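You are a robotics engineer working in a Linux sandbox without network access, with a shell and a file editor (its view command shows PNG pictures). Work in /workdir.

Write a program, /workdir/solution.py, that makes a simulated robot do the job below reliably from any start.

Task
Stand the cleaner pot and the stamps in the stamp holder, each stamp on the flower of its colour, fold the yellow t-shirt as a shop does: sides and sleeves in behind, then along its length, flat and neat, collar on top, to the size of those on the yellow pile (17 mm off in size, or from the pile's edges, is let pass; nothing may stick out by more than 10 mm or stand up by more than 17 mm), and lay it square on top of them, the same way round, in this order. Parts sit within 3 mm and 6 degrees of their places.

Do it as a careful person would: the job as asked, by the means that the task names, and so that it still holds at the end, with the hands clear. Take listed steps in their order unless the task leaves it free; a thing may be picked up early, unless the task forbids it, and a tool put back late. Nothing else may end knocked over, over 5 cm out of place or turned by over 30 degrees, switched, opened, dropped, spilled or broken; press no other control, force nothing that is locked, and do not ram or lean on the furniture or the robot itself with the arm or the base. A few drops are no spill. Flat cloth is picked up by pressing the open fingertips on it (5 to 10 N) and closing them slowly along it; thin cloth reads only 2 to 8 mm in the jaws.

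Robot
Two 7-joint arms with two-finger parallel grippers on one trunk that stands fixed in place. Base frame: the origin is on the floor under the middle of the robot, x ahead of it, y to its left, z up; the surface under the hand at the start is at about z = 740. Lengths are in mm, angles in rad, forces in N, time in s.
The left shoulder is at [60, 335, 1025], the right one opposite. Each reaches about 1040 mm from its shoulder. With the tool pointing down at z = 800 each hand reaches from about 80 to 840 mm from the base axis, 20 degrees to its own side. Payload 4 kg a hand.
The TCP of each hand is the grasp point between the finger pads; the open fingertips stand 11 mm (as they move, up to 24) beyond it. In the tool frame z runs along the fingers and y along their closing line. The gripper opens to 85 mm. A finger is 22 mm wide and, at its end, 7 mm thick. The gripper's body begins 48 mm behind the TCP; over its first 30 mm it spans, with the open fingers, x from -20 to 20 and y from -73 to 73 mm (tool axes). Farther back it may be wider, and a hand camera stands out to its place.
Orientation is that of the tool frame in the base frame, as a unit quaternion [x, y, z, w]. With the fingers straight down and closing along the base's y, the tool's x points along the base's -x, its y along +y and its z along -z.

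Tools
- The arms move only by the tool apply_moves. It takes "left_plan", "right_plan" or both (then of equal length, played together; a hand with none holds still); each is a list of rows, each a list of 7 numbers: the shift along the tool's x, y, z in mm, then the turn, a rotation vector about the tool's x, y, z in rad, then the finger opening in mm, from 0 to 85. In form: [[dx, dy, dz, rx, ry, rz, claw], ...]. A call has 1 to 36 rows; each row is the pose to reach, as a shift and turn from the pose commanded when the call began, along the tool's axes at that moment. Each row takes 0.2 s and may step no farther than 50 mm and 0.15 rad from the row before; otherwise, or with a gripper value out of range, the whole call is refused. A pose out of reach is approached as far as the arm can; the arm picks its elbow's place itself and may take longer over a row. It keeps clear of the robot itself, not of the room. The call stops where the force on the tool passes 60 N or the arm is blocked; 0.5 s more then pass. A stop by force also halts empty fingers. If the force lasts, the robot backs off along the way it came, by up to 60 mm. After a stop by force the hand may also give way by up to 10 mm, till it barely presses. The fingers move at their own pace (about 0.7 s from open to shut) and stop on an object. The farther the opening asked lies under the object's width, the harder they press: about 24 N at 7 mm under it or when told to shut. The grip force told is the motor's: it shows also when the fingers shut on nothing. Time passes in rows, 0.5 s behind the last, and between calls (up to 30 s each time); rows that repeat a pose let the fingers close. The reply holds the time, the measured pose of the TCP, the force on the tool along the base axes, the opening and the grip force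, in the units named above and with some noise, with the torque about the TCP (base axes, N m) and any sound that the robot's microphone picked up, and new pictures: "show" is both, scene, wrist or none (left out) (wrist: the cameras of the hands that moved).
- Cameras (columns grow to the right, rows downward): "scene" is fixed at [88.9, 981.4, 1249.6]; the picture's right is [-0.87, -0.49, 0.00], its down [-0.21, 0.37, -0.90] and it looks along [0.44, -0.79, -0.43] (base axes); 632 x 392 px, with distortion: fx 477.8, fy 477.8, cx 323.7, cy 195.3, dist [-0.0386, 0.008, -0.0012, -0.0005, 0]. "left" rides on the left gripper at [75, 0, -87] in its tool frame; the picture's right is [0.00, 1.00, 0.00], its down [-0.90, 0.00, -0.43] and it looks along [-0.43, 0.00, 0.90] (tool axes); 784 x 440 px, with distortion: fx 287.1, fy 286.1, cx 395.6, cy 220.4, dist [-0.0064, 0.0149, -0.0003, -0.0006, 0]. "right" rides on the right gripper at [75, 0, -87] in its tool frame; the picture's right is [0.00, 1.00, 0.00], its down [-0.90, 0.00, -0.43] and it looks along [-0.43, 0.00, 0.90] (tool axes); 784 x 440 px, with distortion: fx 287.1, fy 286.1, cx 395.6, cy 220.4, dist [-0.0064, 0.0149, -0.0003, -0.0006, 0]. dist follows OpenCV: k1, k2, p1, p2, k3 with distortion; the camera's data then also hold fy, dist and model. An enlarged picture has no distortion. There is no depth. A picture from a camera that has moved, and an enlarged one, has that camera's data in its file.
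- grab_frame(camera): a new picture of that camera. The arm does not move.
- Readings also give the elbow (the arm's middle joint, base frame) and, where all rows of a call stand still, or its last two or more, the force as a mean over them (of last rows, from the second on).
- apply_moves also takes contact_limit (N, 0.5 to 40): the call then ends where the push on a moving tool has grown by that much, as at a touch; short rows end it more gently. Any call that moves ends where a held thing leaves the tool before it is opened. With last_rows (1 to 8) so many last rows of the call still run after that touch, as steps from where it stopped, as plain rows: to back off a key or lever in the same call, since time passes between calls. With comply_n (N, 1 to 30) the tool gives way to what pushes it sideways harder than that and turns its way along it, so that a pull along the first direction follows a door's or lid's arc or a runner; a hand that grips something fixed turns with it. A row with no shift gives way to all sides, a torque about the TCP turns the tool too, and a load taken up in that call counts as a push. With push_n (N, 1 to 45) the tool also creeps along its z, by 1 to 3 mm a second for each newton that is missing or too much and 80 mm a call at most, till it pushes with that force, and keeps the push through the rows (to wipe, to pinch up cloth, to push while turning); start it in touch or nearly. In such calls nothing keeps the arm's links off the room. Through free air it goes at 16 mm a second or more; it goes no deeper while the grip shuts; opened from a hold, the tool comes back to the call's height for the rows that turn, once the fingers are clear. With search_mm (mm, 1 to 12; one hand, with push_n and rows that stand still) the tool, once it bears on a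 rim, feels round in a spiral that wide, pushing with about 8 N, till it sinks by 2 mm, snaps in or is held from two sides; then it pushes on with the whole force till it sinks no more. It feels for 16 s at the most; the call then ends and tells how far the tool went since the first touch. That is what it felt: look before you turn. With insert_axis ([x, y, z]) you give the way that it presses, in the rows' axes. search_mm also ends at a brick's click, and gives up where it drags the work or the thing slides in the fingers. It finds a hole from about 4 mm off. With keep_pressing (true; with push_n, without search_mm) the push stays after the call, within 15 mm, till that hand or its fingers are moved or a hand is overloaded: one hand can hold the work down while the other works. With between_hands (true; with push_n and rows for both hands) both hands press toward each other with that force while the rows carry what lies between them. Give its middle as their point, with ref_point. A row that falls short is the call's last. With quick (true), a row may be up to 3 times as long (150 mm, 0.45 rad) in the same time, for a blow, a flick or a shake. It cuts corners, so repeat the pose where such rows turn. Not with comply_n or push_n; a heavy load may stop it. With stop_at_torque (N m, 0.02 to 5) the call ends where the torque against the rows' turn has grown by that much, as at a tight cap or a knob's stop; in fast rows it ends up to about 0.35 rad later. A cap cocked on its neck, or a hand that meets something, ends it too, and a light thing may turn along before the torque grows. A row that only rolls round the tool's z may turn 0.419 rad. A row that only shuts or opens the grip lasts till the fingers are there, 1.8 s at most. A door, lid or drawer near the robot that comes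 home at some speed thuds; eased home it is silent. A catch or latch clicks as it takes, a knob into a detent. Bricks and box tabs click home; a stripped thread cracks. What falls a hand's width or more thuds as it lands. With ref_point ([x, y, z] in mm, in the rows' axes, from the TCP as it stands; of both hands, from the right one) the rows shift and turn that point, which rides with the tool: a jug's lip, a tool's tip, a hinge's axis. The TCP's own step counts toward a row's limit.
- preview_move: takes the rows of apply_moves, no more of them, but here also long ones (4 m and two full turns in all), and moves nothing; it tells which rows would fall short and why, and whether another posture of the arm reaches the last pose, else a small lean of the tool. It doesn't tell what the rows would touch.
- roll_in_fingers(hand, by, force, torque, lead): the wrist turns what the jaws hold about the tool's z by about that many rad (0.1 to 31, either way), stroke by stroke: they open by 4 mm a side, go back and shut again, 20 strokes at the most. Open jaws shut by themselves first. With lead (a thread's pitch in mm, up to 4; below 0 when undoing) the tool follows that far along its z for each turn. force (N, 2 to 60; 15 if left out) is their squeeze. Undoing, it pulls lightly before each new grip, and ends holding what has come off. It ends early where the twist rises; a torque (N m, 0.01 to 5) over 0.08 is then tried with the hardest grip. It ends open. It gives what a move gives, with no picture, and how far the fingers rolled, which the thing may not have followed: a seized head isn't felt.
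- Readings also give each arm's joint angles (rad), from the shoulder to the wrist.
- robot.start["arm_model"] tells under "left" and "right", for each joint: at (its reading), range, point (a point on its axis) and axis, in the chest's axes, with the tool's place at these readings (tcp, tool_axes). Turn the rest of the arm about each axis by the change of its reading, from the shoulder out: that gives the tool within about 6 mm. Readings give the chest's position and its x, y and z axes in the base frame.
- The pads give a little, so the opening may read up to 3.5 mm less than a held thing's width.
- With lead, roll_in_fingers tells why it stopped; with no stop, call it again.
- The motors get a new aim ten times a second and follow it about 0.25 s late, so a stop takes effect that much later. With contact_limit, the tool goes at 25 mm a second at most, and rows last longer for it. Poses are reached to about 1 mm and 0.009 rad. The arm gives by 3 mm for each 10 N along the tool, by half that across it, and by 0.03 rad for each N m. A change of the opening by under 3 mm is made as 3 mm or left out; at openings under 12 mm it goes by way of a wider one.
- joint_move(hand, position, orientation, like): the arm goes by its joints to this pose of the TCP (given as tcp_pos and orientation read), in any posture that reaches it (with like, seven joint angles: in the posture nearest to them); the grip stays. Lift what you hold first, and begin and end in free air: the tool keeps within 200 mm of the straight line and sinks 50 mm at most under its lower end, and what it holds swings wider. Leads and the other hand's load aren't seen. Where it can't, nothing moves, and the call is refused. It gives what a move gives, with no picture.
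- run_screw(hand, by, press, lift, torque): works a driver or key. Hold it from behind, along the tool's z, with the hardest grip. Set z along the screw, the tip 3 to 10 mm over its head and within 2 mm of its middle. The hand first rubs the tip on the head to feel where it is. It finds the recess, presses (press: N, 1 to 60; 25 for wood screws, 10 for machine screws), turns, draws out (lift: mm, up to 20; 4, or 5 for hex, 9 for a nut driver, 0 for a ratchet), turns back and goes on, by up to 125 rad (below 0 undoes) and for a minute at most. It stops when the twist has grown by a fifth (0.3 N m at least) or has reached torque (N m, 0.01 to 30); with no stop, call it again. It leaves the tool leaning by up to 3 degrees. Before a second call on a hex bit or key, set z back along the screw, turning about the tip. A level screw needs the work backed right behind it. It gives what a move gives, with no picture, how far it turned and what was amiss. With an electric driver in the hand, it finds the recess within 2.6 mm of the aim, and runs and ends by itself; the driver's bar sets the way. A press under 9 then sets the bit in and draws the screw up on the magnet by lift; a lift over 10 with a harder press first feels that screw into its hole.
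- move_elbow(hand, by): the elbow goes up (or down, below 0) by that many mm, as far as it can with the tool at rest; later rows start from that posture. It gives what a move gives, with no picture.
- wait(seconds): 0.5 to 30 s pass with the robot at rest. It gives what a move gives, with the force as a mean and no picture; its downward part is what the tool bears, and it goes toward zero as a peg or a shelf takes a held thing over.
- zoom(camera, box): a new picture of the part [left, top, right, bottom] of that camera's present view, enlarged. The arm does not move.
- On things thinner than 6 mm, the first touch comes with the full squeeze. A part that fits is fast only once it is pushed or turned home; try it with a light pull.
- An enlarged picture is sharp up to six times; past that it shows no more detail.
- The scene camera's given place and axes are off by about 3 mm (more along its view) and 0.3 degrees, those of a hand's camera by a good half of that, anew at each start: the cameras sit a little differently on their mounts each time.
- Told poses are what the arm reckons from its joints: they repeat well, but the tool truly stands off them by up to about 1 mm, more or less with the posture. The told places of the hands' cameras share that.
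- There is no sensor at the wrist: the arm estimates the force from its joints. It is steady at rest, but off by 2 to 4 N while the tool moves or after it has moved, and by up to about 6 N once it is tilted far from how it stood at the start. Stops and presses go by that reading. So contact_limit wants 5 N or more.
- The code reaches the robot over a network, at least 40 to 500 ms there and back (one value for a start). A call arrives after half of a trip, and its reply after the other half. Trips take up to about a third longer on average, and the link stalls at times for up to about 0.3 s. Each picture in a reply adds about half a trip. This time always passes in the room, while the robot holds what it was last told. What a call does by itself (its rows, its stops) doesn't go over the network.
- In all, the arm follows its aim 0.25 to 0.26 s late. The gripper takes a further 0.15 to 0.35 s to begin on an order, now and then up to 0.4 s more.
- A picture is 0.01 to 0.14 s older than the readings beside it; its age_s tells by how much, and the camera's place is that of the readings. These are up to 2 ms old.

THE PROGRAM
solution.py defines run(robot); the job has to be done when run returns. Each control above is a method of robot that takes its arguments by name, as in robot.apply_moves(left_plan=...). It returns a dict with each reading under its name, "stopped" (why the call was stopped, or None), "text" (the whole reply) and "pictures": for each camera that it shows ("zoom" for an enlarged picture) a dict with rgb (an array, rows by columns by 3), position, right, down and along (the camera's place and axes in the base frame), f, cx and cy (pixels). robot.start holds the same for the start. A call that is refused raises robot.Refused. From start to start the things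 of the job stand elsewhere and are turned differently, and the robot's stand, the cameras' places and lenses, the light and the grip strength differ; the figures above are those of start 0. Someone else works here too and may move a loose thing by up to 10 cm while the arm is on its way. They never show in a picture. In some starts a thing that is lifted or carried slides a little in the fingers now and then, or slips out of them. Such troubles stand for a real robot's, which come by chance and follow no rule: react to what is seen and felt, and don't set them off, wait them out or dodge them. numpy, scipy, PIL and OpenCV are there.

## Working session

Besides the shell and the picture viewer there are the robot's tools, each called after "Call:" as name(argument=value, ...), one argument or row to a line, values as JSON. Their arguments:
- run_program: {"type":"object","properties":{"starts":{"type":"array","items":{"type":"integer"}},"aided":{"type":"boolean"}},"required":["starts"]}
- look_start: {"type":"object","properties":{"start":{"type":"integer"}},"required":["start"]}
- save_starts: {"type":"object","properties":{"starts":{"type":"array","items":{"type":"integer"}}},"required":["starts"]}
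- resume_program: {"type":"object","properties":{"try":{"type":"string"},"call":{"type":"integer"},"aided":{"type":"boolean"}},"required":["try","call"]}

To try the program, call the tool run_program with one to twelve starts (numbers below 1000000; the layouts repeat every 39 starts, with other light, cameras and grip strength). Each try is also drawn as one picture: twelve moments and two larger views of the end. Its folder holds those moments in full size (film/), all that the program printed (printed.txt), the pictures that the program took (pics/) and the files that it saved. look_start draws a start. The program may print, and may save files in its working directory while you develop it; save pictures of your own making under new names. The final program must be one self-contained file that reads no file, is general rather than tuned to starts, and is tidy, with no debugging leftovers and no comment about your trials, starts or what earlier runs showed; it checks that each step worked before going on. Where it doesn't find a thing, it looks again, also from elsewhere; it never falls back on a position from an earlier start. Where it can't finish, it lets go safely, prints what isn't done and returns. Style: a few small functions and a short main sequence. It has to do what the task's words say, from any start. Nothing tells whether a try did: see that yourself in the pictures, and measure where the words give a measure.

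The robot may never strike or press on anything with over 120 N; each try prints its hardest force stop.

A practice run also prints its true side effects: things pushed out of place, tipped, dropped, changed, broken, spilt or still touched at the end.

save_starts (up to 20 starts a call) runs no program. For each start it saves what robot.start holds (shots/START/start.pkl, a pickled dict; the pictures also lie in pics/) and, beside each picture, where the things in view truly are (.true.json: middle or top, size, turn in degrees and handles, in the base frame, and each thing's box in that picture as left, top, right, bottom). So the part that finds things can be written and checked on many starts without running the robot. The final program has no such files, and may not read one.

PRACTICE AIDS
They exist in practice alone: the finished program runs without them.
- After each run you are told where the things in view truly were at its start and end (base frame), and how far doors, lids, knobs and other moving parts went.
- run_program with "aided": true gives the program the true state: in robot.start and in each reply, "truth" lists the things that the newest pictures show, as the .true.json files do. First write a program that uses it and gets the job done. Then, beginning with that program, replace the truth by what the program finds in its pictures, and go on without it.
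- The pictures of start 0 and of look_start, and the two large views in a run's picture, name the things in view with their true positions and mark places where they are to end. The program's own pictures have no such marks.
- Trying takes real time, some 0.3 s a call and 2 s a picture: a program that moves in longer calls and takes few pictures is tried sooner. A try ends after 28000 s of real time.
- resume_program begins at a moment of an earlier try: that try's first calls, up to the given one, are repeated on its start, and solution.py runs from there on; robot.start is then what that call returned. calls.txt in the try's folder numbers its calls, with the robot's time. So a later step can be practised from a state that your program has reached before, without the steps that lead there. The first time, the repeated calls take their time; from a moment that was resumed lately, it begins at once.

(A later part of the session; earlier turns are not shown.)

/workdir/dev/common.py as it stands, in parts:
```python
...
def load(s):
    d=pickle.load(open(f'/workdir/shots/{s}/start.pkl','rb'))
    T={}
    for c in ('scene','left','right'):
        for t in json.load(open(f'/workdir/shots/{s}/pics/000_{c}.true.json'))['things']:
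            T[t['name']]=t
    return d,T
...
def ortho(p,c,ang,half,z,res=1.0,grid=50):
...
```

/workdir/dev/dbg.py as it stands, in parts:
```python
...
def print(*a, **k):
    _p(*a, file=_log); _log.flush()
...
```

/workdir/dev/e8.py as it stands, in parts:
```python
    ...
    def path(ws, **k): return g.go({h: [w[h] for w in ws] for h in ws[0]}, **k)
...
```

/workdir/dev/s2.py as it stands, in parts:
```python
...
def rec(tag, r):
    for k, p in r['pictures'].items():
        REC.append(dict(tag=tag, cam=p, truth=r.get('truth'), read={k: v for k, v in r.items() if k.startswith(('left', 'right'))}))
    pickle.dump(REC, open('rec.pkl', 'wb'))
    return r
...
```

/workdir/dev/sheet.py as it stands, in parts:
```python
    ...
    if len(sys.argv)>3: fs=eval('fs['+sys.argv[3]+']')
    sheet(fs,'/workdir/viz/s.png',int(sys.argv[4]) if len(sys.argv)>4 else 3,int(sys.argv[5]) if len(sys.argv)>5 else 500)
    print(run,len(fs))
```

Call:
run_program(
  starts=[0,5,7,2,13,15,23,24,37,31],
  aided=true,
)

```text
start 0: the program ran to its end; ended at 345 s after 103 calls; force stops 0; side effects: none; picture: runs/014_start0/film.png
truly, at the start (base frame, mm): red fabric stamp middle [400.0, 541.0, 764.0], turned -64.0 degrees; blue fabric stamp middle [437.0, 249.0, 764.0], turned -86.0 degrees; green fabric stamp middle [364.0, 431.0, 764.0], turned -52.0 degrees; purple fabric stamp middle [446.0, 479.0, 764.0], turned -11.0 degrees; pink fabric stamp middle [440.0, 320.0, 764.0], turned -90.0 degrees; orange fabric stamp middle [479.0, 381.0, 764.0], turned -86.0 degrees; cleaner pot middle [707.0, -271.0, 769.0], turned 169.0 degrees; yellow t-shirt middle [576.0, 1.0, 742.0], its own corners (two of the hem, then the upper outer ends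) [[321.0, 129.0, 742.0], [373.0, -200.0, 742.0], [729.0, -230.0, 743.0], [650.0, 268.0, 743.0]], the middle of its top edge [776.0, 33.0, 742.0], 100% lying open; stamp holder middle [621.0, 400.0, 751.0], turned -90.0 degrees
truly, at the end (base frame, mm): red fabric stamp middle [567.0, 459.0, 786.0], turned -81.0 degrees; blue fabric stamp middle [555.0, 406.0, 781.0], turned -91.0 degrees; green fabric stamp middle [560.0, 349.0, 780.0], turned -90.0 degrees; purple fabric stamp middle [624.0, 463.0, 777.0], turned -91.0 degrees; pink fabric stamp middle [623.0, 401.0, 782.0], turned -91.0 degrees; orange fabric stamp middle [621.0, 347.0, 777.0], turned -91.0 degrees; cleaner pot middle [686.0, 403.0, 782.0], turned -107.0 degrees; yellow t-shirt middle [453.0, -452.0, 801.0], its own corners (two of the hem, then the upper outer ends) [[479.0, -418.0, 783.0], [538.0, -476.0, 783.0], [439.0, -435.0, 786.0], [505.0, -468.0, 802.0]], the middle of its top edge [493.0, -447.0, 812.0], 23% lying open; folded yellow t-shirt middle [490.0, -423.0, 771.0], turned -72.0 degrees; folded yellow t-shirt middle [492.0, -428.0, 750.0], turned -74.0 degrees; stamp holder middle [622.0, 405.0, 751.0], turned -91.0 degrees; leaflet middle [866.0, 385.0, 873.0], turned -84.0 degrees

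start 5: the program ran to its end; ended at 384 s after 103 calls; force stops 0; side effects: none; picture: runs/014_start5/film.png
truly, at the start (base frame, mm): red fabric stamp middle [333.0, 562.0, 764.0], turned -87.0 degrees; blue fabric stamp middle [400.0, 339.0, 764.0], turned -100.0 degrees; green fabric stamp middle [307.0, 460.0, 764.0], turned -136.0 degrees; purple fabric stamp middle [502.0, 587.0, 764.0], turned -67.0 degrees; pink fabric stamp middle [317.0, 256.0, 764.0], turned -105.0 degrees; orange fabric stamp middle [371.0, 403.0, 764.0], turned -89.0 degrees; cleaner pot middle [621.0, -222.0, 769.0], turned -86.0 degrees; yellow t-shirt middle [526.0, 51.0, 742.0], its own corners (two of the hem, then the upper outer ends) [[271.0, 179.0, 742.0], [323.0, -150.0, 742.0], [679.0, -180.0, 743.0], [600.0, 318.0, 743.0]], the middle of its top edge [726.0, 83.0, 742.0], 100% lying open; stamp holder middle [571.0, 450.0, 751.0], turned -90.0 degrees; folded yellow t-shirt middle [414.0, -280.0, 771.0], turned -85.0 degrees; folded yellow t-shirt middle [416.0, -285.0, 750.0], turned -88.0 degrees
truly, at the end (base frame, mm): red fabric stamp middle [506.0, 515.0, 782.0], turned -92.0 degrees; blue fabric stamp middle [505.0, 456.0, 782.0], turned -92.0 degrees; green fabric stamp middle [502.0, 404.0, 781.0], turned -91.0 degrees; purple fabric stamp middle [558.0, 582.0, 764.0], turned -69.0 degrees; pink fabric stamp middle [574.0, 460.0, 780.0], turned -92.0 degrees; orange fabric stamp middle [567.0, 402.0, 781.0], turned -90.0 degrees; cleaner pot middle [653.0, 331.0, 760.0], turned 54.0 degrees; yellow t-shirt middle [365.0, -279.0, 787.0], its own corners (two of the hem, then the upper outer ends) [[311.0, -200.0, 787.0],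 [369.0, -255.0, 793.0], [379.0, -316.0, 789.0], [449.0, -315.0, 786.0]], the middle of its top edge [413.0, -289.0, 798.0], 30% lying open; folded yellow t-shirt middle [414.0, -280.0, 771.0], turned -85.0 degrees; folded yellow t-shirt middle [416.0, -285.0, 750.0], turned -88.0 degrees; stamp holder middle [569.0, 460.0, 751.0], turned -92.0 degrees; leaflet middle [824.0, 478.0, 873.0], turned -98.0 degrees

start 7: the program ran to its end; ended at 412 s after 103 calls; force stops 0; side effects: none; picture: runs/014_start7/film.png
truly, at the start (base frame, mm): red fabric stamp middle [336.0, 517.0, 764.0], turned -72.0 degrees; blue fabric stamp middle [438.0, 221.0, 764.0], turned -109.0 degrees; green fabric stamp middle [393.0, 336.0, 764.0], turned 149.0 degrees; purple fabric stamp middle [343.0, 450.0, 764.0], turned -69.0 degrees; pink fabric stamp middle [311.0, 360.0, 764.0], turned -115.0 degrees; orange fabric stamp middle [436.0, 451.0, 764.0], turned -160.0 degrees; cleaner pot middle [744.0, -298.0, 769.0], turned -146.0 degrees; yellow t-shirt middle [526.0, 1.0, 742.0], its own corners (two of the hem, then the upper outer ends) [[271.0, 129.0, 742.0], [323.0, -200.0, 742.0], [679.0, -230.0, 743.0], [600.0, 268.0, 743.0]], the middle of its top edge [726.0, 33.0, 742.0], 100% lying open; stamp holder middle [571.0, 400.0, 751.0], turned -90.0 degrees; leaflet middle [878.0, 448.0, 873.0], turned -91.0 degrees
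truly, at the end (base frame, mm): red fabric stamp middle [512.0, 459.0, 786.0], turned -82.0 degrees; blue fabric stamp middle [502.0, 401.0, 785.0], turned -85.0 degrees; green fabric stamp middle [507.0, 340.0, 786.0], turned 101.0 degrees; purple fabric stamp middle [568.0, 469.0, 781.0], turned -90.0 degrees; pink fabric stamp middle [566.0, 409.0, 782.0], turned -90.0 degrees; orange fabric stamp middle [566.0, 343.0, 786.0], turned -79.0 degrees; cleaner pot middle [628.0, 410.0, 782.0], turned -48.0 degrees; yellow t-shirt middle [462.0, -415.0, 801.0], its own corners (two of the hem, then the upper outer ends) [[497.0, -499.0, 797.0], [520.0, -470.0, 822.0], [482.0, -456.0, 803.0], [461.0, -397.0, 789.0]], the middle of its top edge [484.0, -392.0, 809.0], 23% lying open; folded yellow t-shirt middle [490.0, -391.0, 771.0], turned -71.0 degrees; folded yellow t-shirt middle [492.0, -396.0, 750.0], turned -74.0 degrees; stamp holder middle [566.0, 413.0, 751.0], turned -92.0 degrees; leaflet middle [878.0, 448.0, 873.0], turned -91.0 degrees

start 2: the program ran to its end; ended at 367 s after 103 calls; force stops 0; side effects: none; picture: runs/014_start2/film.png
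truly, at the start (base frame, mm): red fabric stamp middle [398.0, 452.0, 764.0], turned -70.0 degrees; blue fabric stamp middle [368.0, 104.0, 764.0], turned -48.0 degrees; green fabric stamp middle [411.0, 216.0, 764.0], turned -56.0 degrees; purple fabric stamp middle [299.0, 316.0, 764.0], turned -177.0 degrees; pink fabric stamp middle [299.0, 139.0, 764.0], turned -81.0 degrees; orange fabric stamp middle [419.0, 373.0, 764.0], turned -49.0 degrees; cleaner pot middle [698.0, -400.0, 769.0], turned -105.0 degrees; yellow t-shirt middle [526.0, -99.0, 742.0], its own corners (two of the hem, then the upper outer ends) [[271.0, 29.0, 742.0], [323.0, -300.0, 742.0], [679.0, -330.0, 743.0], [600.0, 168.0, 743.0]], the middle of its top edge [726.0, -67.0, 742.0], 100% lying open; stamp holder middle [571.0, 300.0, 751.0], turned -90.0 degrees; leaflet middle [790.0, 310.0, 873.0], turned -92.0 degrees
truly, at the end (base frame, mm): red fabric stamp middle [507.0, 373.0, 782.0], turned -93.0 degrees; blue fabric stamp middle [505.0, 317.0, 781.0], turned -93.0 degrees; green fabric stamp middle [503.0, 242.0, 786.0], turned -90.0 degrees; purple fabric stamp middle [566.0, 376.0, 786.0], turned -78.0 degrees; pink fabric stamp middle [570.0, 316.0, 777.0], turned -92.0 degrees; orange fabric stamp middle [567.0, 257.0, 781.0], turned -93.0 degrees; cleaner pot middle [783.0, -439.0, 769.0], turned -101.0 degrees; yellow t-shirt middle [466.0, -491.0, 798.0], its own corners (two of the hem, then the upper outer ends) [[499.0, -417.0, 782.0], [375.0, -403.0, 745.0], [503.0, -618.0, 751.0], [497.0, -533.0, 783.0]], the middle of its top edge [521.0, -513.0, 804.0], 24% lying open; folded yellow t-shirt middle [499.0, -511.0, 771.0], turned -75.0 degrees; folded yellow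 t-shirt middle [501.0, -513.0, 750.0], turned -78.0 degrees; stamp holder middle [569.0, 316.0, 751.0], turned -93.0 degrees; leaflet middle [790.0, 310.0, 873.0], turned -92.0 degrees

start 13: the program ran to its end; ended at 349 s after 103 calls; force stops 2, the hardest at 69 N; side effects: none; picture: runs/014_start13/film.png
truly, at the start (base frame, mm): red fabric stamp middle [514.0, 565.0, 764.0], turned 35.0 degrees; blue fabric stamp middle [439.0, 225.0, 764.0], turned -91.0 degrees; green fabric stamp middle [397.0, 399.0, 764.0], turned 159.0 degrees; purple fabric stamp middle [423.0, 475.0, 764.0], turned -53.0 degrees; pink fabric stamp middle [421.0, 320.0, 764.0], turned -67.0 degrees; orange fabric stamp middle [504.0, 429.0, 764.0], turned -95.0 degrees; cleaner pot middle [876.0, -381.0, 769.0], turned 89.0 degrees; yellow t-shirt middle [626.0, 1.0, 742.0], its own corners (two of the hem, then the upper outer ends) [[371.0, 129.0, 742.0], [423.0, -200.0, 742.0], [779.0, -231.0, 743.0], [700.0, 268.0, 743.0]], the middle of its top edge [826.0, 33.0, 742.0], 100% lying open; stamp holder middle [671.0, 400.0, 751.0], turned -90.0 degrees
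truly, at the end (base frame, mm): red fabric stamp middle [609.0, 460.0, 786.0], turned 103.0 degrees; blue fabric stamp middle [602.0, 402.0, 781.0], turned -87.0 degrees; green fabric stamp middle [603.0, 345.0, 777.0], turned 90.0 degrees; purple fabric stamp middle [668.0, 460.0, 777.0], turned -88.0 degrees; pink fabric stamp middle [669.0, 403.0, 777.0], turned -90.0 degrees; orange fabric stamp middle [671.0, 345.0, 781.0], turned -90.0 degrees; cleaner pot middle [825.0, -357.0, 760.0], turned 35.0 degrees; yellow t-shirt middle [555.0, -301.0, 781.0], its own corners (two of the hem, then the upper outer ends) [[553.0, -154.0, 757.0], [650.0, -226.0, 761.0], [567.0, -432.0, 769.0], [579.0, -273.0, 791.0]], the middle of its top edge [647.0, -354.0, 783.0], 36% lying open; folded yellow t-shirt middle [629.0, -352.0, 771.0], turned -103.0 degrees; folded yellow t-shirt middle [625.0, -362.0, 750.0], turned -106.0 degrees; stamp holder middle [667.0, 402.0, 751.0], turned -90.0 degrees

start 15: the program ran to its end; ended at 362 s after 103 calls; force stops 0; side effects: none; picture: runs/014_start15/film.png
truly, at the start (base frame, mm): red fabric stamp middle [444.0, 487.0, 764.0], turned -73.0 degrees; blue fabric stamp middle [589.0, 193.0, 764.0], turned -150.0 degrees; green fabric stamp middle [424.0, 372.0, 764.0], turned -23.0 degrees; purple fabric stamp middle [493.0, 422.0, 764.0], turned -113.0 degrees; pink fabric stamp middle [394.0, 288.0, 764.0], turned -69.0 degrees; orange fabric stamp middle [498.0, 335.0, 764.0], turned -117.0 degrees; cleaner pot middle [727.0, -384.0, 769.0], turned 20.0 degrees; yellow t-shirt middle [626.0, -49.0, 742.0], its own corners (two of the hem, then the upper outer ends) [[371.0, 79.0, 742.0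], [423.0, -250.0, 742.0], [779.0, -281.0, 743.0], [700.0, 218.0, 743.0]], the middle of its top edge [826.0, -17.0, 742.0], 100% lying open; stamp holder middle [671.0, 350.0, 751.0], turned -90.0 degrees; leaflet middle [916.0, 374.0, 873.0], turned -100.0 degrees
truly, at the end (base frame, mm): red fabric stamp middle [605.0, 414.0, 781.0], turned -91.0 degrees; blue fabric stamp middle [605.0, 354.0, 777.0], turned -91.0 degrees; green fabric stamp middle [603.0, 296.0, 777.0], turned -91.0 degrees; purple fabric stamp middle [672.0, 410.0, 777.0], turned -91.0 degrees; pink fabric stamp middle [669.0, 351.0, 781.0], turned -91.0 degrees; orange fabric stamp middle [669.0, 296.0, 777.0], turned -91.0 degrees; cleaner pot middle [733.0, 351.0, 782.0], turned 113.0 degrees; yellow t-shirt middle [498.0, -453.0, 799.0], its own corners (two of the hem, then the upper outer ends) [[519.0, -489.0, 783.0], [564.0, -484.0, 784.0], [488.0, -477.0, 786.0], [533.0, -459.0, 804.0]], the middle of its top edge [529.0, -467.0, 814.0], 23% lying open; folded yellow t-shirt middle [530.0, -450.0, 771.0], turned -96.0 degrees; folded yellow t-shirt middle [527.0, -464.0, 750.0], turned -98.0 degrees; stamp holder middle [669.0, 353.0, 751.0], turned -91.0 degrees

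start 23: the program ran to its end; ended at 367 s after 105 calls; force stops 0; side effects: none; picture: runs/014_start23/film.png
truly, at the start (base frame, mm): red fabric stamp middle [536.0, 365.0, 764.0], turned -83.0 degrees; blue fabric stamp middle [565.0, 86.0, 764.0], turned -121.0 degrees; green fabric stamp middle [600.0, 184.0, 764.0], turned -78.0 degrees; purple fabric stamp middle [540.0, 253.0, 764.0], turned -110.0 degrees; pink fabric stamp middle [502.0, 136.0, 764.0], turned -56.0 degrees; orange fabric stamp middle [621.0, 302.0, 764.0], turned -112.0 degrees; cleaner pot middle [769.0, -400.0, 769.0], turned -130.0 degrees; yellow t-shirt middle [726.0, -149.0, 742.0], its own corners (two of the hem, then the upper outer ends) [[471.0, -21.0, 742.0], [523.0, -350.0, 742.0], [879.0, -381.0, 743.0], [800.0, 118.0, 743.0]], the middle of its top edge [926.0, -118.0, 742.0], 100% lying open; stamp holder middle [771.0, 250.0, 751.0], turned -90.0 degrees
truly, at the end (base frame, mm): red fabric stamp middle [704.0, 310.0, 781.0], turned -95.0 degrees; blue fabric stamp middle [700.0, 252.0, 777.0], turned -95.0 degrees; green fabric stamp middle [710.0, 196.0, 786.0], turned -87.0 degrees; purple fabric stamp middle [769.0, 304.0, 781.0], turned -95.0 degrees; pink fabric stamp middle [766.0, 247.0, 781.0], turned -95.0 degrees; orange fabric stamp middle [767.0, 199.0, 786.0], turned -90.0 degrees; cleaner pot middle [829.0, 243.0, 782.0], turned -56.0 degrees; yellow t-shirt middle [460.0, -466.0, 702.0], its own corners (two of the hem, then the upper outer ends) [[434.0, -504.0, 553.0], [443.0, -507.0, 482.0], [517.0, -457.0, 741.0], [483.0, -469.0, 751.0]], the middle of its top edge [537.0, -497.0, 758.0], 14% lying open; folded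 yellow t-shirt middle [656.0, -569.0, 771.0], turned -75.0 degrees; folded yellow t-shirt middle [658.0, -571.0, 750.0], turned -77.0 degrees; stamp holder middle [765.0, 247.0, 751.0], turned -95.0 degrees

start 24: the program ran to its end; ended at 305 s after 106 calls; force stops 0; side effects: none; picture: runs/014_start24/film.png
truly, at the start (base frame, mm): red fabric stamp middle [520.0, 453.0, 764.0], turned -102.0 degrees; blue fabric stamp middle [600.0, 160.0, 764.0], turned -142.0 degrees; green fabric stamp middle [507.0, 298.0, 764.0], turned -67.0 degrees; purple fabric stamp middle [648.0, 447.0, 764.0], turned -105.0 degrees; pink fabric stamp middle [464.0, 162.0, 764.0], turned -42.0 degrees; orange fabric stamp middle [579.0, 279.0, 764.0], turned -162.0 degrees; cleaner pot middle [929.0, -316.0, 769.0], turned 118.0 degrees; yellow t-shirt middle [676.0, -99.0, 742.0], its own corners (two of the hem, then the upper outer ends) [[421.0, 29.0, 742.0], [473.0, -300.0, 742.0], [829.0, -330.0, 743.0], [750.0, 168.0, 743.0]], the middle of its top edge [876.0, -67.0, 742.0], 100% lying open; stamp holder middle [721.0, 300.0, 751.0], turned -90.0 degrees
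truly, at the end (base frame, mm): red fabric stamp middle [659.0, 357.0, 777.0], turned -89.0 degrees; blue fabric stamp middle [660.0, 298.0, 777.0], turned -89.0 degrees; green fabric stamp middle [658.0, 242.0, 780.0], turned -89.0 degrees; purple fabric stamp middle [725.0, 357.0, 777.0], turned -89.0 degrees; pink fabric stamp middle [726.0, 299.0, 777.0], turned -89.0 degrees; orange fabric stamp middle [727.0, 242.0, 777.0], turned -89.0 degrees; cleaner pot middle [788.0, 300.0, 782.0], turned -141.0 degrees; yellow t-shirt middle [580.0, -457.0, 785.0], its own corners (two of the hem, then the upper outer ends) [[515.0, -467.0, 745.0], [636.0, -568.0, 793.0], [526.0, -457.0, 770.0], [606.0, -435.0, 785.0]], the middle of its top edge [681.0, -506.0, 783.0], 26% lying open; folded yellow t-shirt middle [653.0, -526.0, 771.0], turned -111.0 degrees; folded yellow t-shirt middle [633.0, -496.0, 750.0], turned -116.0 degrees; stamp holder middle [725.0, 300.0, 751.0], turned -89.0 degrees

start 37: the program ran to its end; ended at 342 s after 103 calls; force stops 0; side effects: none; picture: runs/014_start37/film.png
truly, at the start (base frame, mm): red fabric stamp middle [567.0, 612.0, 764.0], turned -59.0 degrees; blue fabric stamp middle [664.0, 323.0, 764.0], turned 13.0 degrees; green fabric stamp middle [566.0, 370.0, 764.0], turned -42.0 degrees; purple fabric stamp middle [579.0, 530.0, 764.0], turned -88.0 degrees; pink fabric stamp middle [511.0, 304.0, 764.0], turned -92.0 degrees; orange fabric stamp middle [478.0, 408.0, 764.0], turned -127.0 degrees; cleaner pot middle [828.0, -214.0, 769.0], turned 90.0 degrees; yellow t-shirt middle [676.0, 51.0, 742.0], its own corners (two of the hem, then the upper outer ends) [[421.0, 179.0, 742.0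], [473.0, -150.0, 742.0], [829.0, -181.0, 743.0], [750.0, 318.0, 743.0]], the middle of its top edge [876.0, 83.0, 742.0], 100% lying open
truly, at the end (base frame, mm): red fabric stamp middle [658.0, 509.0, 777.0], turned -88.0 degrees; blue fabric stamp middle [661.0, 451.0, 777.0], turned 92.0 degrees; green fabric stamp middle [660.0, 395.0, 780.0], turned -88.0 degrees; purple fabric stamp middle [725.0, 515.0, 781.0], turned -88.0 degrees; pink fabric stamp middle [724.0, 454.0, 781.0], turned -88.0 degrees; orange fabric stamp middle [534.0, 417.0, 764.0], turned -139.0 degrees; cleaner pot middle [789.0, 456.0, 782.0], turned 155.0 degrees; yellow t-shirt middle [519.0, -328.0, 798.0], its own corners (two of the hem, then the upper outer ends) [[560.0, -379.0, 787.0], [588.0, -390.0, 783.0], [478.0, -367.0, 790.0], [525.0, -283.0, 782.0]], the middle of its top edge [578.0, -335.0, 809.0], 25% lying open; folded yellow t-shirt middle [564.0, -310.0, 771.0], turned -92.0 degrees; folded yellow t-shirt middle [563.0, -321.0, 750.0], turned -95.0 degrees; stamp holder middle [726.0, 454.0, 751.0], turned -88.0 degrees

start 31: the program ran to its end; ended at 370 s after 103 calls; force stops 0; side effects: none; picture: runs/014_start31/film.png
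truly, at the start (base frame, mm): red fabric stamp middle [515.0, 540.0, 764.0], turned -99.0 degrees; blue fabric stamp middle [511.0, 215.0, 764.0], turned -176.0 degrees; green fabric stamp middle [380.0, 421.0, 764.0], turned -57.0 degrees; purple fabric stamp middle [460.0, 473.0, 764.0], turned -98.0 degrees; pink fabric stamp middle [423.0, 241.0, 764.0], turned -39.0 degrees; orange fabric stamp middle [470.0, 375.0, 764.0], turned -89.0 degrees; cleaner pot middle [741.0, -306.0, 769.0], turned 173.0 degrees; yellow t-shirt middle [576.0, 1.0, 742.0], its own corners (two of the hem, then the upper outer ends) [[321.0, 129.0, 742.0], [373.0, -200.0, 742.0], [729.0, -230.0, 743.0], [650.0, 268.0, 743.0]], the middle of its top edge [776.0, 33.0, 742.0], 100% lying open; stamp holder middle [621.0, 400.0, 751.0], turned -90.0 degrees; folded yellow t-shirt middle [501.0, -329.0, 771.0], turned -75.0 degrees
truly, at the end (base frame, mm): red fabric stamp middle [550.0, 469.0, 782.0], turned -89.0 degrees; blue fabric stamp middle [549.0, 411.0, 781.0], turned -90.0 degrees; green fabric stamp middle [559.0, 340.0, 786.0], turned -87.0 degrees; purple fabric stamp middle [620.0, 472.0, 780.0], turned -90.0 degrees; pink fabric stamp middle [615.0, 414.0, 781.0], turned -90.0 degrees; orange fabric stamp middle [612.0, 355.0, 780.0], turned -90.0 degrees; cleaner pot middle [677.0, 414.0, 782.0], turned -97.0 degrees; yellow t-shirt middle [453.0, -333.0, 787.0], its own corners (two of the hem, then the upper outer ends) [[376.0, -262.0, 785.0], [431.0, -291.0, 793.0], [481.0, -335.0, 783.0], [524.0, -364.0, 787.0]], the middle of its top edge [504.0, -335.0, 796.0], 30% lying open; folded yellow t-shirt middle [501.0, -329.0, 771.0], turned -75.0 degrees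; folded yellow t-shirt middle [504.0, -331.0, 750.0], turned -78.0 degrees; stamp holder middle [614.0, 414.0, 751.0], turned -90.0 degrees
```

```bash
cd /workdir; for s in 0 5; do grep -E 'off|lean|!!' runs/014_start$s/log.txt | cut -c1-330 | head -10; done; for s in 0 5 7 2 13 15 23 24 37 31; do echo "== $s"; sed -n '/^var/p;/^down/,$p' runs/014_start$s/log.txt | grep -v '^laid\|^hang' | cut -c1-170; done | head -120; ls runs/014_start0/pics | grep png | tail -9 | tr '\n' ' '
```

```text
lean 0.0 185.56057218660095 240.71371184419138
  !! stopped in row 1 (right hand): the force on the tool changed by as much as was asked; the commanded pose now lies on the row's line, as far along as the tool got []
lean 0.0 149.84074814724644 180
pot off [2 1 0] hover [ 0.4 -0.1 12.1  0.1 -0.  -0.2] end [1.  1.3 1.  0.  0.  0.2] dt 3.1 stopped in row 2 (left hand): it sank and bears again, or is held from two sides; the commanded pose is now the measured one ['the left tool went since the first touch: [-0.8, 0.2, -7.7]']
purple off [-1 -1 -2] hover [-0.8  0.1 11.2 -0.2  0.   0.1] end [-5.5  0.6  3.9  0.2 -0.8 -3.2] dt 17.5 None ['the left tool went since the first touch: [-3.9, 1.3, -4.4]']
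pink off [-2 -2 -2] hover [-0.2 -0.4 12.6 -0.1 -0.1  0.2] end [-1.8 -6.7  5.7  0.7 -0.3 -4. ] dt 17.5 None ['the left tool went since the first touch: [-0.2, -4.3, -3.5]']
orange off [2 1 2] hover [ 0.5  0.5 12.   0.1  0.1 -0.2] end [-0.6  3.4 -0.5  0.5  0.   1.9] dt 6.3 stopped in row 2 (left hand): it sank and bears again, or is held from two sides; the commanded pose is now the measured one ['the left tool went since the first touch: [-3.1, 1.2, -8.9]']
red off [0 1 2] hover [-0.1 -1.2 12.3 -0.1 -0.  -0.3] end [-3.  -1.   6.   0.  -0.2  3.3] dt 17.5 None ['the left tool went since the first touch: [-3.3, -0.7, -2.5]']
blue off [1 1 0] hover [-0.1  0.1 12.3  0.3  0.1  0.1] end [-2.1  2.8  1.6  0.3 -0.1  0.7] dt 17.5 None ['the left tool went since the first touch: [-3.1, 1.6, -7.1]']
green off [ 0  2 -1] hover [ 0.2 -0.4 11.9  0.5 -0.1  0.1] end [ 6.5  6.4  1.4  0.6 -0.1 -1.9] dt 17.5 None ['the left tool went since the first touch: [4.6, 3.9, -7.1]']
lean 0.0 191.33960198124836 235.87786294630615
  !! None ['right hand out of reach, approached as far as the arm can: row 14 (row 14: the arm would meet the other arm; short by 17.0 mm and 0.035 rad)']
  !! None ['right hand out of reach, approached as far as the arm can: row 1 (row 1: the arm would meet the other arm; short by 38.0 mm and 0.017 rad)']
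lean 0.0 167.11555096666095 180
  !! stopped in row 3 (left hand): the held thing left the tool; the commanded pose is now the measured one []
pot off [ 1  2 -2] hover [ 0.8 -1.  12.   0.2  0.1 -0.1] end [  5.7   3.3 -32.5   0.2   0.3  -2.2] dt 19.9 None ['the left tool went since the first touch: [3.7, 2.5, 0.0]']
purple off [2 0 0] hover [ 0.2 -0.5 11.9  0.  -0.3 -0. ] end [ -1.2   2.3 -23.6   0.    0.   -0.5] dt 19.3 None ['the left tool went since the first touch: [-3.5, 3.5, 0.0]']
pink off [ 1 -1  2] hover [ 0.1 -1.3 12.2  0.2  0.1  0.2] end [ 3.6 -5.6  0.4  0.9  0.   1. ] dt 17.5 None ['the left tool went since the first touch: [1.5, -3.7, -7.3]']
orange off [-2 -1 -1] hover [-0.8 -0.8 12.2 -0.3  0.   0.1] end [-1.3  1.7  7.   0.2 -0.1  1. ] dt 17.5 None ['the left tool went since the first touch: [0.9, 3.0, -2.0]']
red off [ 0  0 -2] hover [ 0.3 -1.5 10.2 -0.5  0.   0.1] end [ 0.   0.5  7.8  0.1 -0.3 -0.7] dt 17.2 None ['the left tool went since the first touch: [-0.9, 1.4, -1.1]']
== 0
var 0 ('u', 14, 8, 22)
down [  1. -30.   2. 152. 347. 236. 346.  56.] corners [ 347.  236.    2.  152.    3. -101.  426.  -89.] 759.0
pinch (1.6, array([ 0.7, -1.3,  2.6])) (3.7, array([0.9, 0.7, 1.8])) None real 807
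strip [429.  66.   4.  82.   3. -98. 423. -80.] 773.0
pinch (3.7, array([ 3.6, -0.5,  5. ])) (3.7, array([-0.3,  1.2,  4. ])) None real 959
packet [  -1.   87.  -31.  -87.  140. -121.  173.   46.] 799.0
pinch (8.1, array([ 5.3,  1.2, 12.9])) (8.5, array([-3.1,  1.4, 12.2])) None real 1261
delta [ 0. -0.  0.] d 125.0
onpile [  51.2  -81.8   38.3   75.9 -123.5   66.4 -118.4 -102.4] 848.0
== 5
var 5 ('v', 14, 6, 28)
down [  6. -24.   5. 153. 345. 234. 356.  56.] corners [345. 234.   5. 153.   3. -97. 428. -88.] 758.0
pinch (2.9, array([-0.8, -0.8,  2. ])) (1.5, array([1.5, 1.5, 1.9])) None real 807
strip [424.  86.   2. 103.   2. -86. 426. -78.] 775.0
pinch (4.4, array([ 2.3, -0.6,  4.8])) (4.0, array([-0.2,  0.3,  3.5])) None real 1052
packet [ -2. 102. -17. -85. 158. -98. 170.  90.] 797.0
pinch (6.4, array([ 4.6,  1. , 11.2])) (7.3, array([-3.2,  2.1, 11.7])) None real 1360
delta [ 0. -0.  0.] d 134.0
onpile [  60.9  -83.6   44.9   88.4 -173.3   96.5 -131.9  -95.9] 833.0
== 7
var 7 ('d', 10, 10, 26)
down [ 18. -27.  65. 155. 343. 218. 345.  52.] corners [343. 218.  95. 206.   8. -95. 437. -89.] 776.0
pinch (3.1, array([-0.5, -1.7,  2.5])) (4.1, array([1.5, 1. , 2.8])) None real 724
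strip [434.  64.  26.  77.   8. -98. 452. -65.] 793.0
pinch (4.4, array([2.7, 0. , 5. ])) (4.8, array([-2.1,  1.1,  3.9])) None real 999
packet [  83.  133.  -37.  -77.  154. -123.  187.   49.] 794.0
pinch (4.4, array([4.6, 1.7, 9.3])) (8.5, array([-1.3,  3. , 10.7])) None real 1312
delta [ 0. -0.  0.] d 125.5
onpile [ 26.9 -97.   42.7  96.3 -66.7  94.9 -96.5 -99. ] 839.0
== 2
var 2 ('u', 10, 12, 20)
down [  4. -31.   4. 148. 349. 232. 351.  58.] corners [ 349.  232.    4.  148.    7. -102.  434.  -84.] 760.0
pinch (1.3, array([ 1.2, -2.2,  1.1])) (4.0, array([1.6, 1.5, 2.2])) None real 897
strip [ 10.  90.   5. -94. 423. -83. 446.  44.] 776.0
pinch (4.3, array([ 3.9, -1.3,  4. ])) (5.2, array([-2. ,  0.4,  4.1])) None real 1083
packet [  -1.   90.  -15.  -91.  170. -105.  182.   57.] 807.0
pinch (7.2, array([ 5. ,  0.4, 10. ])) (2.9, array([-6. ,  1.8, 10.9])) None real 1378
delta [ 0. -0.  0.] d 140.5
onpile [  53.3  -90.9   18.2  114.2 -133.7   95.9  -43.4 -115.7] 847.0
== 13
var 13 ('v', 12, 12, 22)
down [  6. -37.   7. 145. 352. 231. 346.  50.] corners [ 352.  231.    7.  147.    5. -105.  434.  -88.] 764.0
pinch (4.3, array([ 1.6, -2.2,  2.3])) (1.6, array([1.6, 0.9, 2.3])) None real 799
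strip [ 342.  198.    5.   88.    8. -103.  434.  -74.] 769.0
pinch (2.9, array([-1.7, -2.5,  4.8])) (3.6, array([0. , 1.5, 3.7])) None real 1010
packet [ 142.  202.   75.  198.    7. -109.  195.  -88.] 778.0
pinch (2.9, array([-0.3, -0.4,  7.3])) (3.2, array([1.1, 2.8, 4.8])) None real 1215
delta [ 0. -0.  0.] d 134.0
onpile [  37.9   84.7 -183.1  202.  -218.9   76.7   -6.9 -112.4] 822.0
== 15
var 15 ('d', 6, 6, 30)
down [  2. -31.   3. 144. 348. 229. 347.  56.] corners [ 348.  229.    3.  147.    4. -102.  432.  -81.] 761.0
pinch (2.7, array([ 0.2, -2.1,  2.4])) (3.1, array([1.7, 0.6, 2. ])) None real 912
strip [424.  64.  -3.  79.  -2. -96. 423. -72.] 772.0
pinch (4.1, array([ 4.1, -0.4,  4.7])) (4.8, array([-2.6,  0.5,  3.6])) None real 1117
packet [  -4.   84.  -22.  -91.  152. -110.  170.   55.] 798.0
pinch (4.4, array([ 5. ,  1.4, 12.6])) (6.1, array([-3.1,  1.5, 11.6])) None real 1327
delta [ 0. -0.  0.] d 135.5
onpile [  45.8   81.2 -121.1   70.7 -122.   -83.2   61.7  -80. ] 831.0
== 23
var 23 ('u', 16, 4, 28)
down [  7. -35.   7. 144. 352. 231. 347.  52.] corners [ 352.  231.    7.  149.    7. -104.  447.  -66.] 765.0
pinch (2.8, array([ 0.7, -1.8,  3.1])) (3.5, array([1.6, 1.8, 2.4])) None real 746
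strip [ 431.   59.   14.   73.    7. -100.  443.  -59.] 776.0
pinch (5.9, array([ 2.9, -0.9,  6.2])) (4.5, array([-1.4,  1.3,  3.8])) None real 957
packet [   6.   85.  -28.  -88.  151. -119.  183.   42.] 795.0
pinch (19.2, array([ 4.8,  0.5, 12.8])) (12.9, array([-4.3,  2.4, 12.8])) stopped in row 12 (right hand): the held thing left the tool; the commanded pose is now the meas
delta [112.6 -65.    0. ] d 128.5
onpile [ -40.8  156.9 -195.3  213.8 -244.6  126.6  -73.7   88.1] 807.0
== 24
var 24 ('u', 14, 8, 22)
down [  2. -38.  -5. 135. 335. 232. 344.  55.] corners [ 327.  240.   -5.  138.    3. -109.  444.  -64.] 766.0
pinch (2.0, array([ 0.6, -0.2,  2.2])) (3.5, array([1.3, 0.5, 1.9])) None real 582
strip [ 442.   45.    9.   64.    3. -104.  442.  -61.] 773.0
pinch (3.5, array([ 4. , -1.6,  3.9])) (4.8, array([-0.4, -0. ,  4.2])) None real 771
packet [  27.   92.  -35.  -90.  153. -126.  182.   31.] 806.0
pinch (4.4, array([ 4.5,  1. , 11. ])) (7.9, array([-1.9,  3.3,  9. ])) None real 1036
delta [  39.9 -109.6    0. ] d 133.5
onpile [  43.5   86.5 -124.1   76.8 -122.8  -91.5   75.8  -41.9] 828.0
== 37
var 37 ('u', 18, 12, 28)
down [ 13. -30.  12. 148. 352. 225. 354.  49.] corners [ 352.  225.   12.  150.    7. -100.  451.  -67.] 765.0
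pinch (3.1, array([ 1.8, -1.8,  2.5])) (3.6, array([2.5, 0.2, 2.3])) None real 686
strip [426.  66.   9.  81.   6. -94. 440. -53.] 777.0
pinch (4.4, array([ 0.9, -0.9,  4.5])) (3.6, array([-1.1,  0.3,  3.7])) None real 952
packet [   0.   83.   -9.  -94.  167. -103.  173.   71.] 790.0
pinch (4.0, array([ 3.8,  1.6, 11. ])) (8.0, array([-2.8,  1.9, 11.6])) None real 1232
delta [ 0. -0.  0.] d 134.5
onpile [  64.6  -74.8   34.1   84.2 -117.7   75.9 -103.2 -111.7] 838.0
== 31
var 31 ('v', 16, 0, 36)
down [  6. -31.   4. 146. 350. 235. 346.  57.] corners [ 350.  235.    4.  148.    6. -100.  426.  -88.] 760.0
pinch (2.7, array([ 0.6, -1. ,  2.3])) (3.7, array([0.5, 1. , 1.7])) None real 946
strip [426.  90.   6.  97.   6. -85. 425. -72.] 762.0
pinch (4.8, array([ 3.6, -2.5,  4.8])) (5.4, array([-0.4,  1.5,  4.1])) None real 1149
packet [  2.  96.  -7. -85. 165. -92. 172.  84.] 795.0
pinch (7.1, array([ 5. ,  0.3, 11.4])) (4.8, array([-4. ,  1.5, 10.9])) None real 1368
delta [ 0. -0.  0.] d 134.5
onpile [  59.   -81.    55.7   80.3 -180.4   91.8 -124.   -92. ] 831.0
081_zoom.png 094_right.png 103_right.png 104_zoom.png 115_left.png 116_zoom.png 124_zoom.png 130_right.png 131_zoom.png 
```

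```bash
cd /workdir; cat > dev/tags.py <<'EOF'
"""python3 dev/tags.py RUN tag[,tag] cols w [crop] : sheet of recorded pictures by tag over all starts of a run"""
import sys,glob,pickle,cv2,numpy as np
run,tags,cols,w=sys.argv[1],sys.argv[2].split(','),int(sys.argv[3]),int(sys.argv[4])
crop=eval(sys.argv[5]) if len(sys.argv)>5 else (0,0,784,440)
h=int(w*(crop[3]-crop[1])/(crop[2]-crop[0])); ims=[]
for d in sorted(glob.glob(f'/workdir/runs/{run}_*'),key=lambda d:int(d.split('start')[-1])):
    try: R=pickle.load(open(d+'/rec.pkl','rb'))
    except Exception: continue
    for t in tags:
        r=[r for r in R if r['tag']==t]
        im=np.zeros((h,w,3),np.uint8)
        if r:
            a=r[-1]['cam']['rgb'][...,::-1]
            if a.shape[:2]==(440,784): a=a[crop[1]:crop[3],crop[0]:crop[2]]
            s=min(w/a.shape[1],h/a.shape[0]); a=cv2.resize(a,None,fx=s,fy=s,interpolation=cv2.INTER_AREA)[:h,:w]; im[:a.shape[0],:a.shape[1]]=a
        cv2.putText(im,d.split('start')[-1]+' '+t,(4,16),0,.55,(0,0,255),2); ims.append(im)
while len(ims)%cols: ims.append(np.zeros_like(ims[0]))
cv2.imwrite('/workdir/viz/s.png',np.vstack([np.hstack(ims[i:i+cols]) for i in range(0,len(ims),cols)]))
EOF
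python3 dev/tags.py 014 down,strip,packet,final 8 245 "(130,0,650,340)"
```

```text
(no output)
```

View /workdir/viz/s.png

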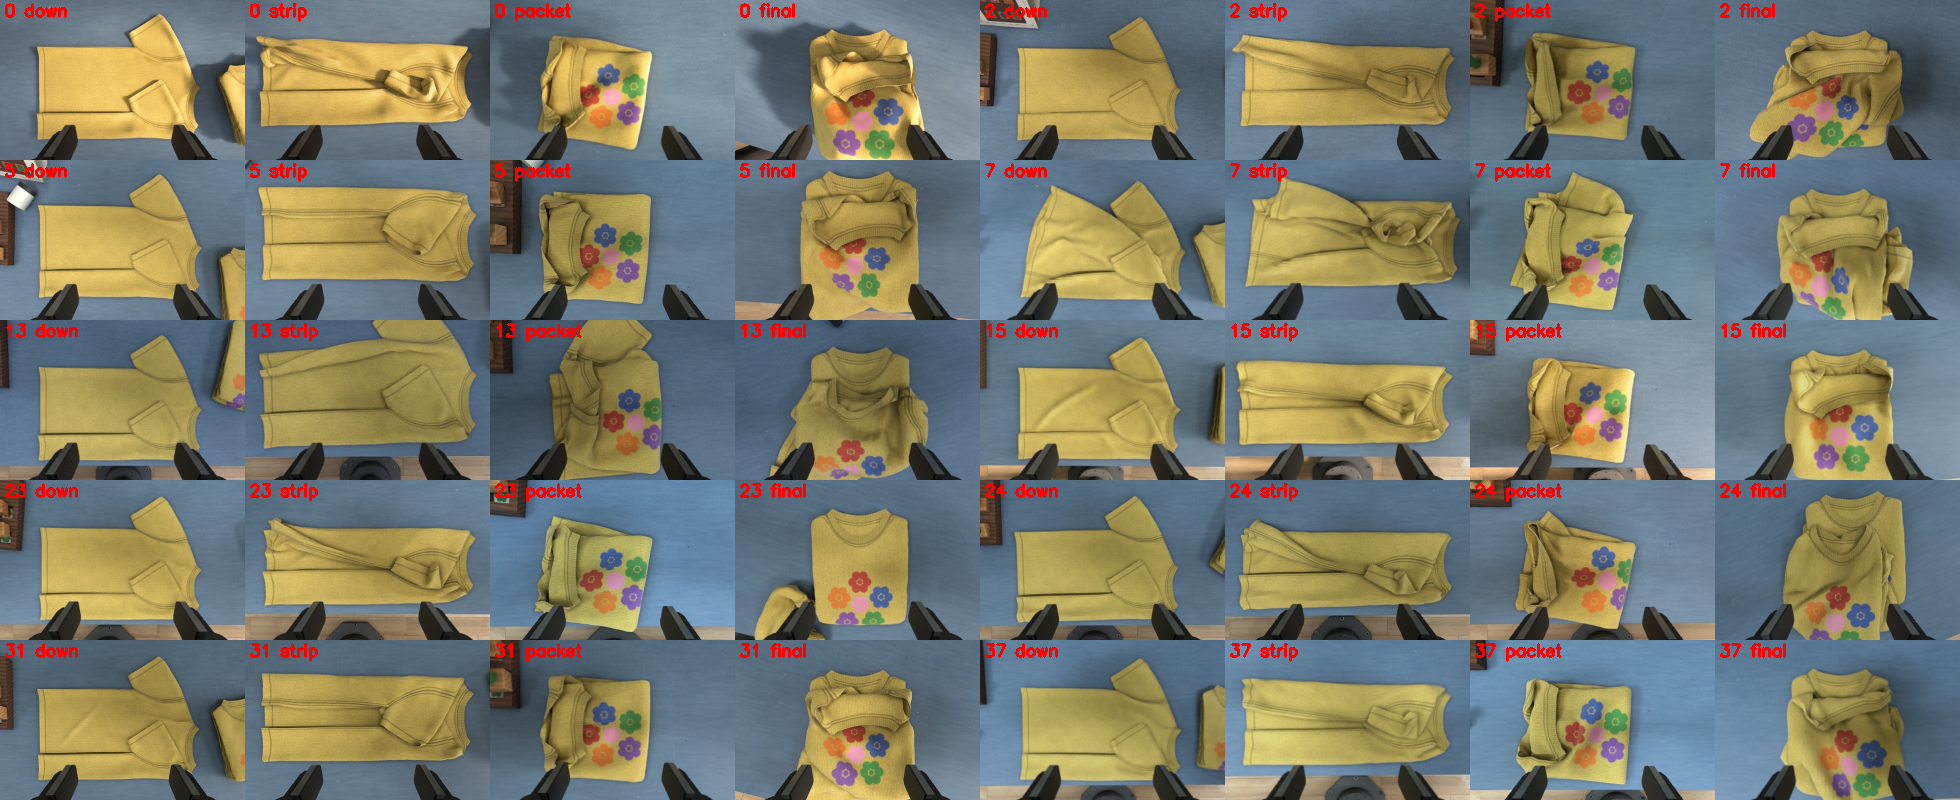

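```bash
cd /workdir
head -8 runs/014_start13/log.txt | cut -c1-220; python3 - <<'EOF'
import pickle,numpy as np,cv2
for s,name in ((2,'cleaner'),(5,'purple'),(37,'orange'),(13,'cleaner')):
    R=pickle.load(open(f'/workdir/runs/014_start{s}/rec.pkl','rb'))
    print(s,[(r['tag'],t['centre']) for r in R for t in r['truth'] if t['name'].startswith(name)][:6])
R=pickle.load(open('/workdir/runs/013_start23/rec.pkl','rb'))
g=lambda t:[r for r in R if r['tag']==t][0]['cam']
print({k:v for k,v in g('holder').items() if k!='rgb'},g('holder')['rgb'].shape)
import sys; sys.path.insert(0,'/workdir/dev')
from common import *
a=ortho(g('holder'),(771,250),0,(100,105),762,.3,0)
cv2.imwrite('/workdir/viz/a.png',np.hstack([a,cv2.resize(np.vstack([g('stamp red')['rgb'][60:400,200:600],g('held red')['rgb'][40:380,200:600]]),(400,a.shape[0])),cv2.resize(np.vstack([g('pot')['rgb'][60:400,200:600],g('pot2')['rgb'][60:400,200:600]]),(400,a.shape[0]))])[...,::-1])
EOF
```

```text
var 13 ('v', 12, 12, 22)
lean 20.0 176.68150565396473 255.65119972208342
  !! stopped in row 5 (right hand): the held thing left the tool; the commanded pose is now the measured one []
lean 0.0 120.18095114225258 180
  !! stopped in row 2 (left hand): the force on the tool passed its limit at 62 N (the readings are from after the stop) (hand on the other arm); the commanded pose is now the measured one ['left hand out of reach, appro
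  !! None ['left hand out of reach, approached as far as the arm can: row 1 (row 1: joint 4 at its end (1 is at the shoulder); short by 5.0 mm and 0.0 rad)']
  !! stopped in row 1 (left hand): the force on the tool passed its limit at 69 N (the readings are from after the stop) (hand on the other arm); the commanded pose is now the measured one []
pot off [2 2 2] hover [-260.6 -717.   105.1   13.6   -7.   -61.1] end [-230.2 -715.    18.9   17.    -8.1  -57.9] dt 9.0 None ['the left tool went since the first touch: [15.9, -7.8, -74.2]']
2 [('survey', [698.0, -400.0, 769.0]), ('survey', [698.0, -400.0, 769.0]), ('pot', [698.0, -400.0, 769.0]), ('pot2', [783.0, -439.0, 769.0]), ('stamp purple', [783.0, -439.0, 769.0]), ('stamp pink', [783.0, -439.0, 769.0])]
5 [('survey', [502.0, 587.0, 764.0]), ('survey', [502.0, 587.0, 764.0]), ('pot', [502.0, 587.0, 764.0]), ('pot2', [502.0, 587.0, 764.0]), ('stamp purple', [502.0, 587.0, 764.0]), ('stamp pink', [558.0, 582.0, 764.0])]
37 [('survey', [478.0, 408.0, 764.0]), ('survey', [478.0, 408.0, 764.0]), ('pot', [478.0, 408.0, 764.0]), ('pot2', [478.0, 408.0, 764.0]), ('stamp purple', [478.0, 408.0, 764.0]), ('stamp pink', [478.0, 408.0, 764.0])]
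13 [('survey', [876.0, -381.0, 769.0]), ('survey', [876.0, -381.0, 769.0]), ('pot', [876.0, -381.0, 769.0]), ('pot2', [825.0, -357.0, 760.0]), ('stamp purple', [825.0, -357.0, 760.0]), ('stamp pink', [825.0, -357.0, 760.0])]
{'position': array([ 769.9,  250.3, 1013.6]), 'right': array([ 0.0037, -1.    , -0.002 ]), 'down': array([-1.    , -0.0037,  0.0087]), 'along': array([-0.0087,  0.0019, -1.    ]), 'f': 443.3, 'cx': 393.4, 'cy': 228.3, 'age_s': 0.024} (443, 784, 3)
```

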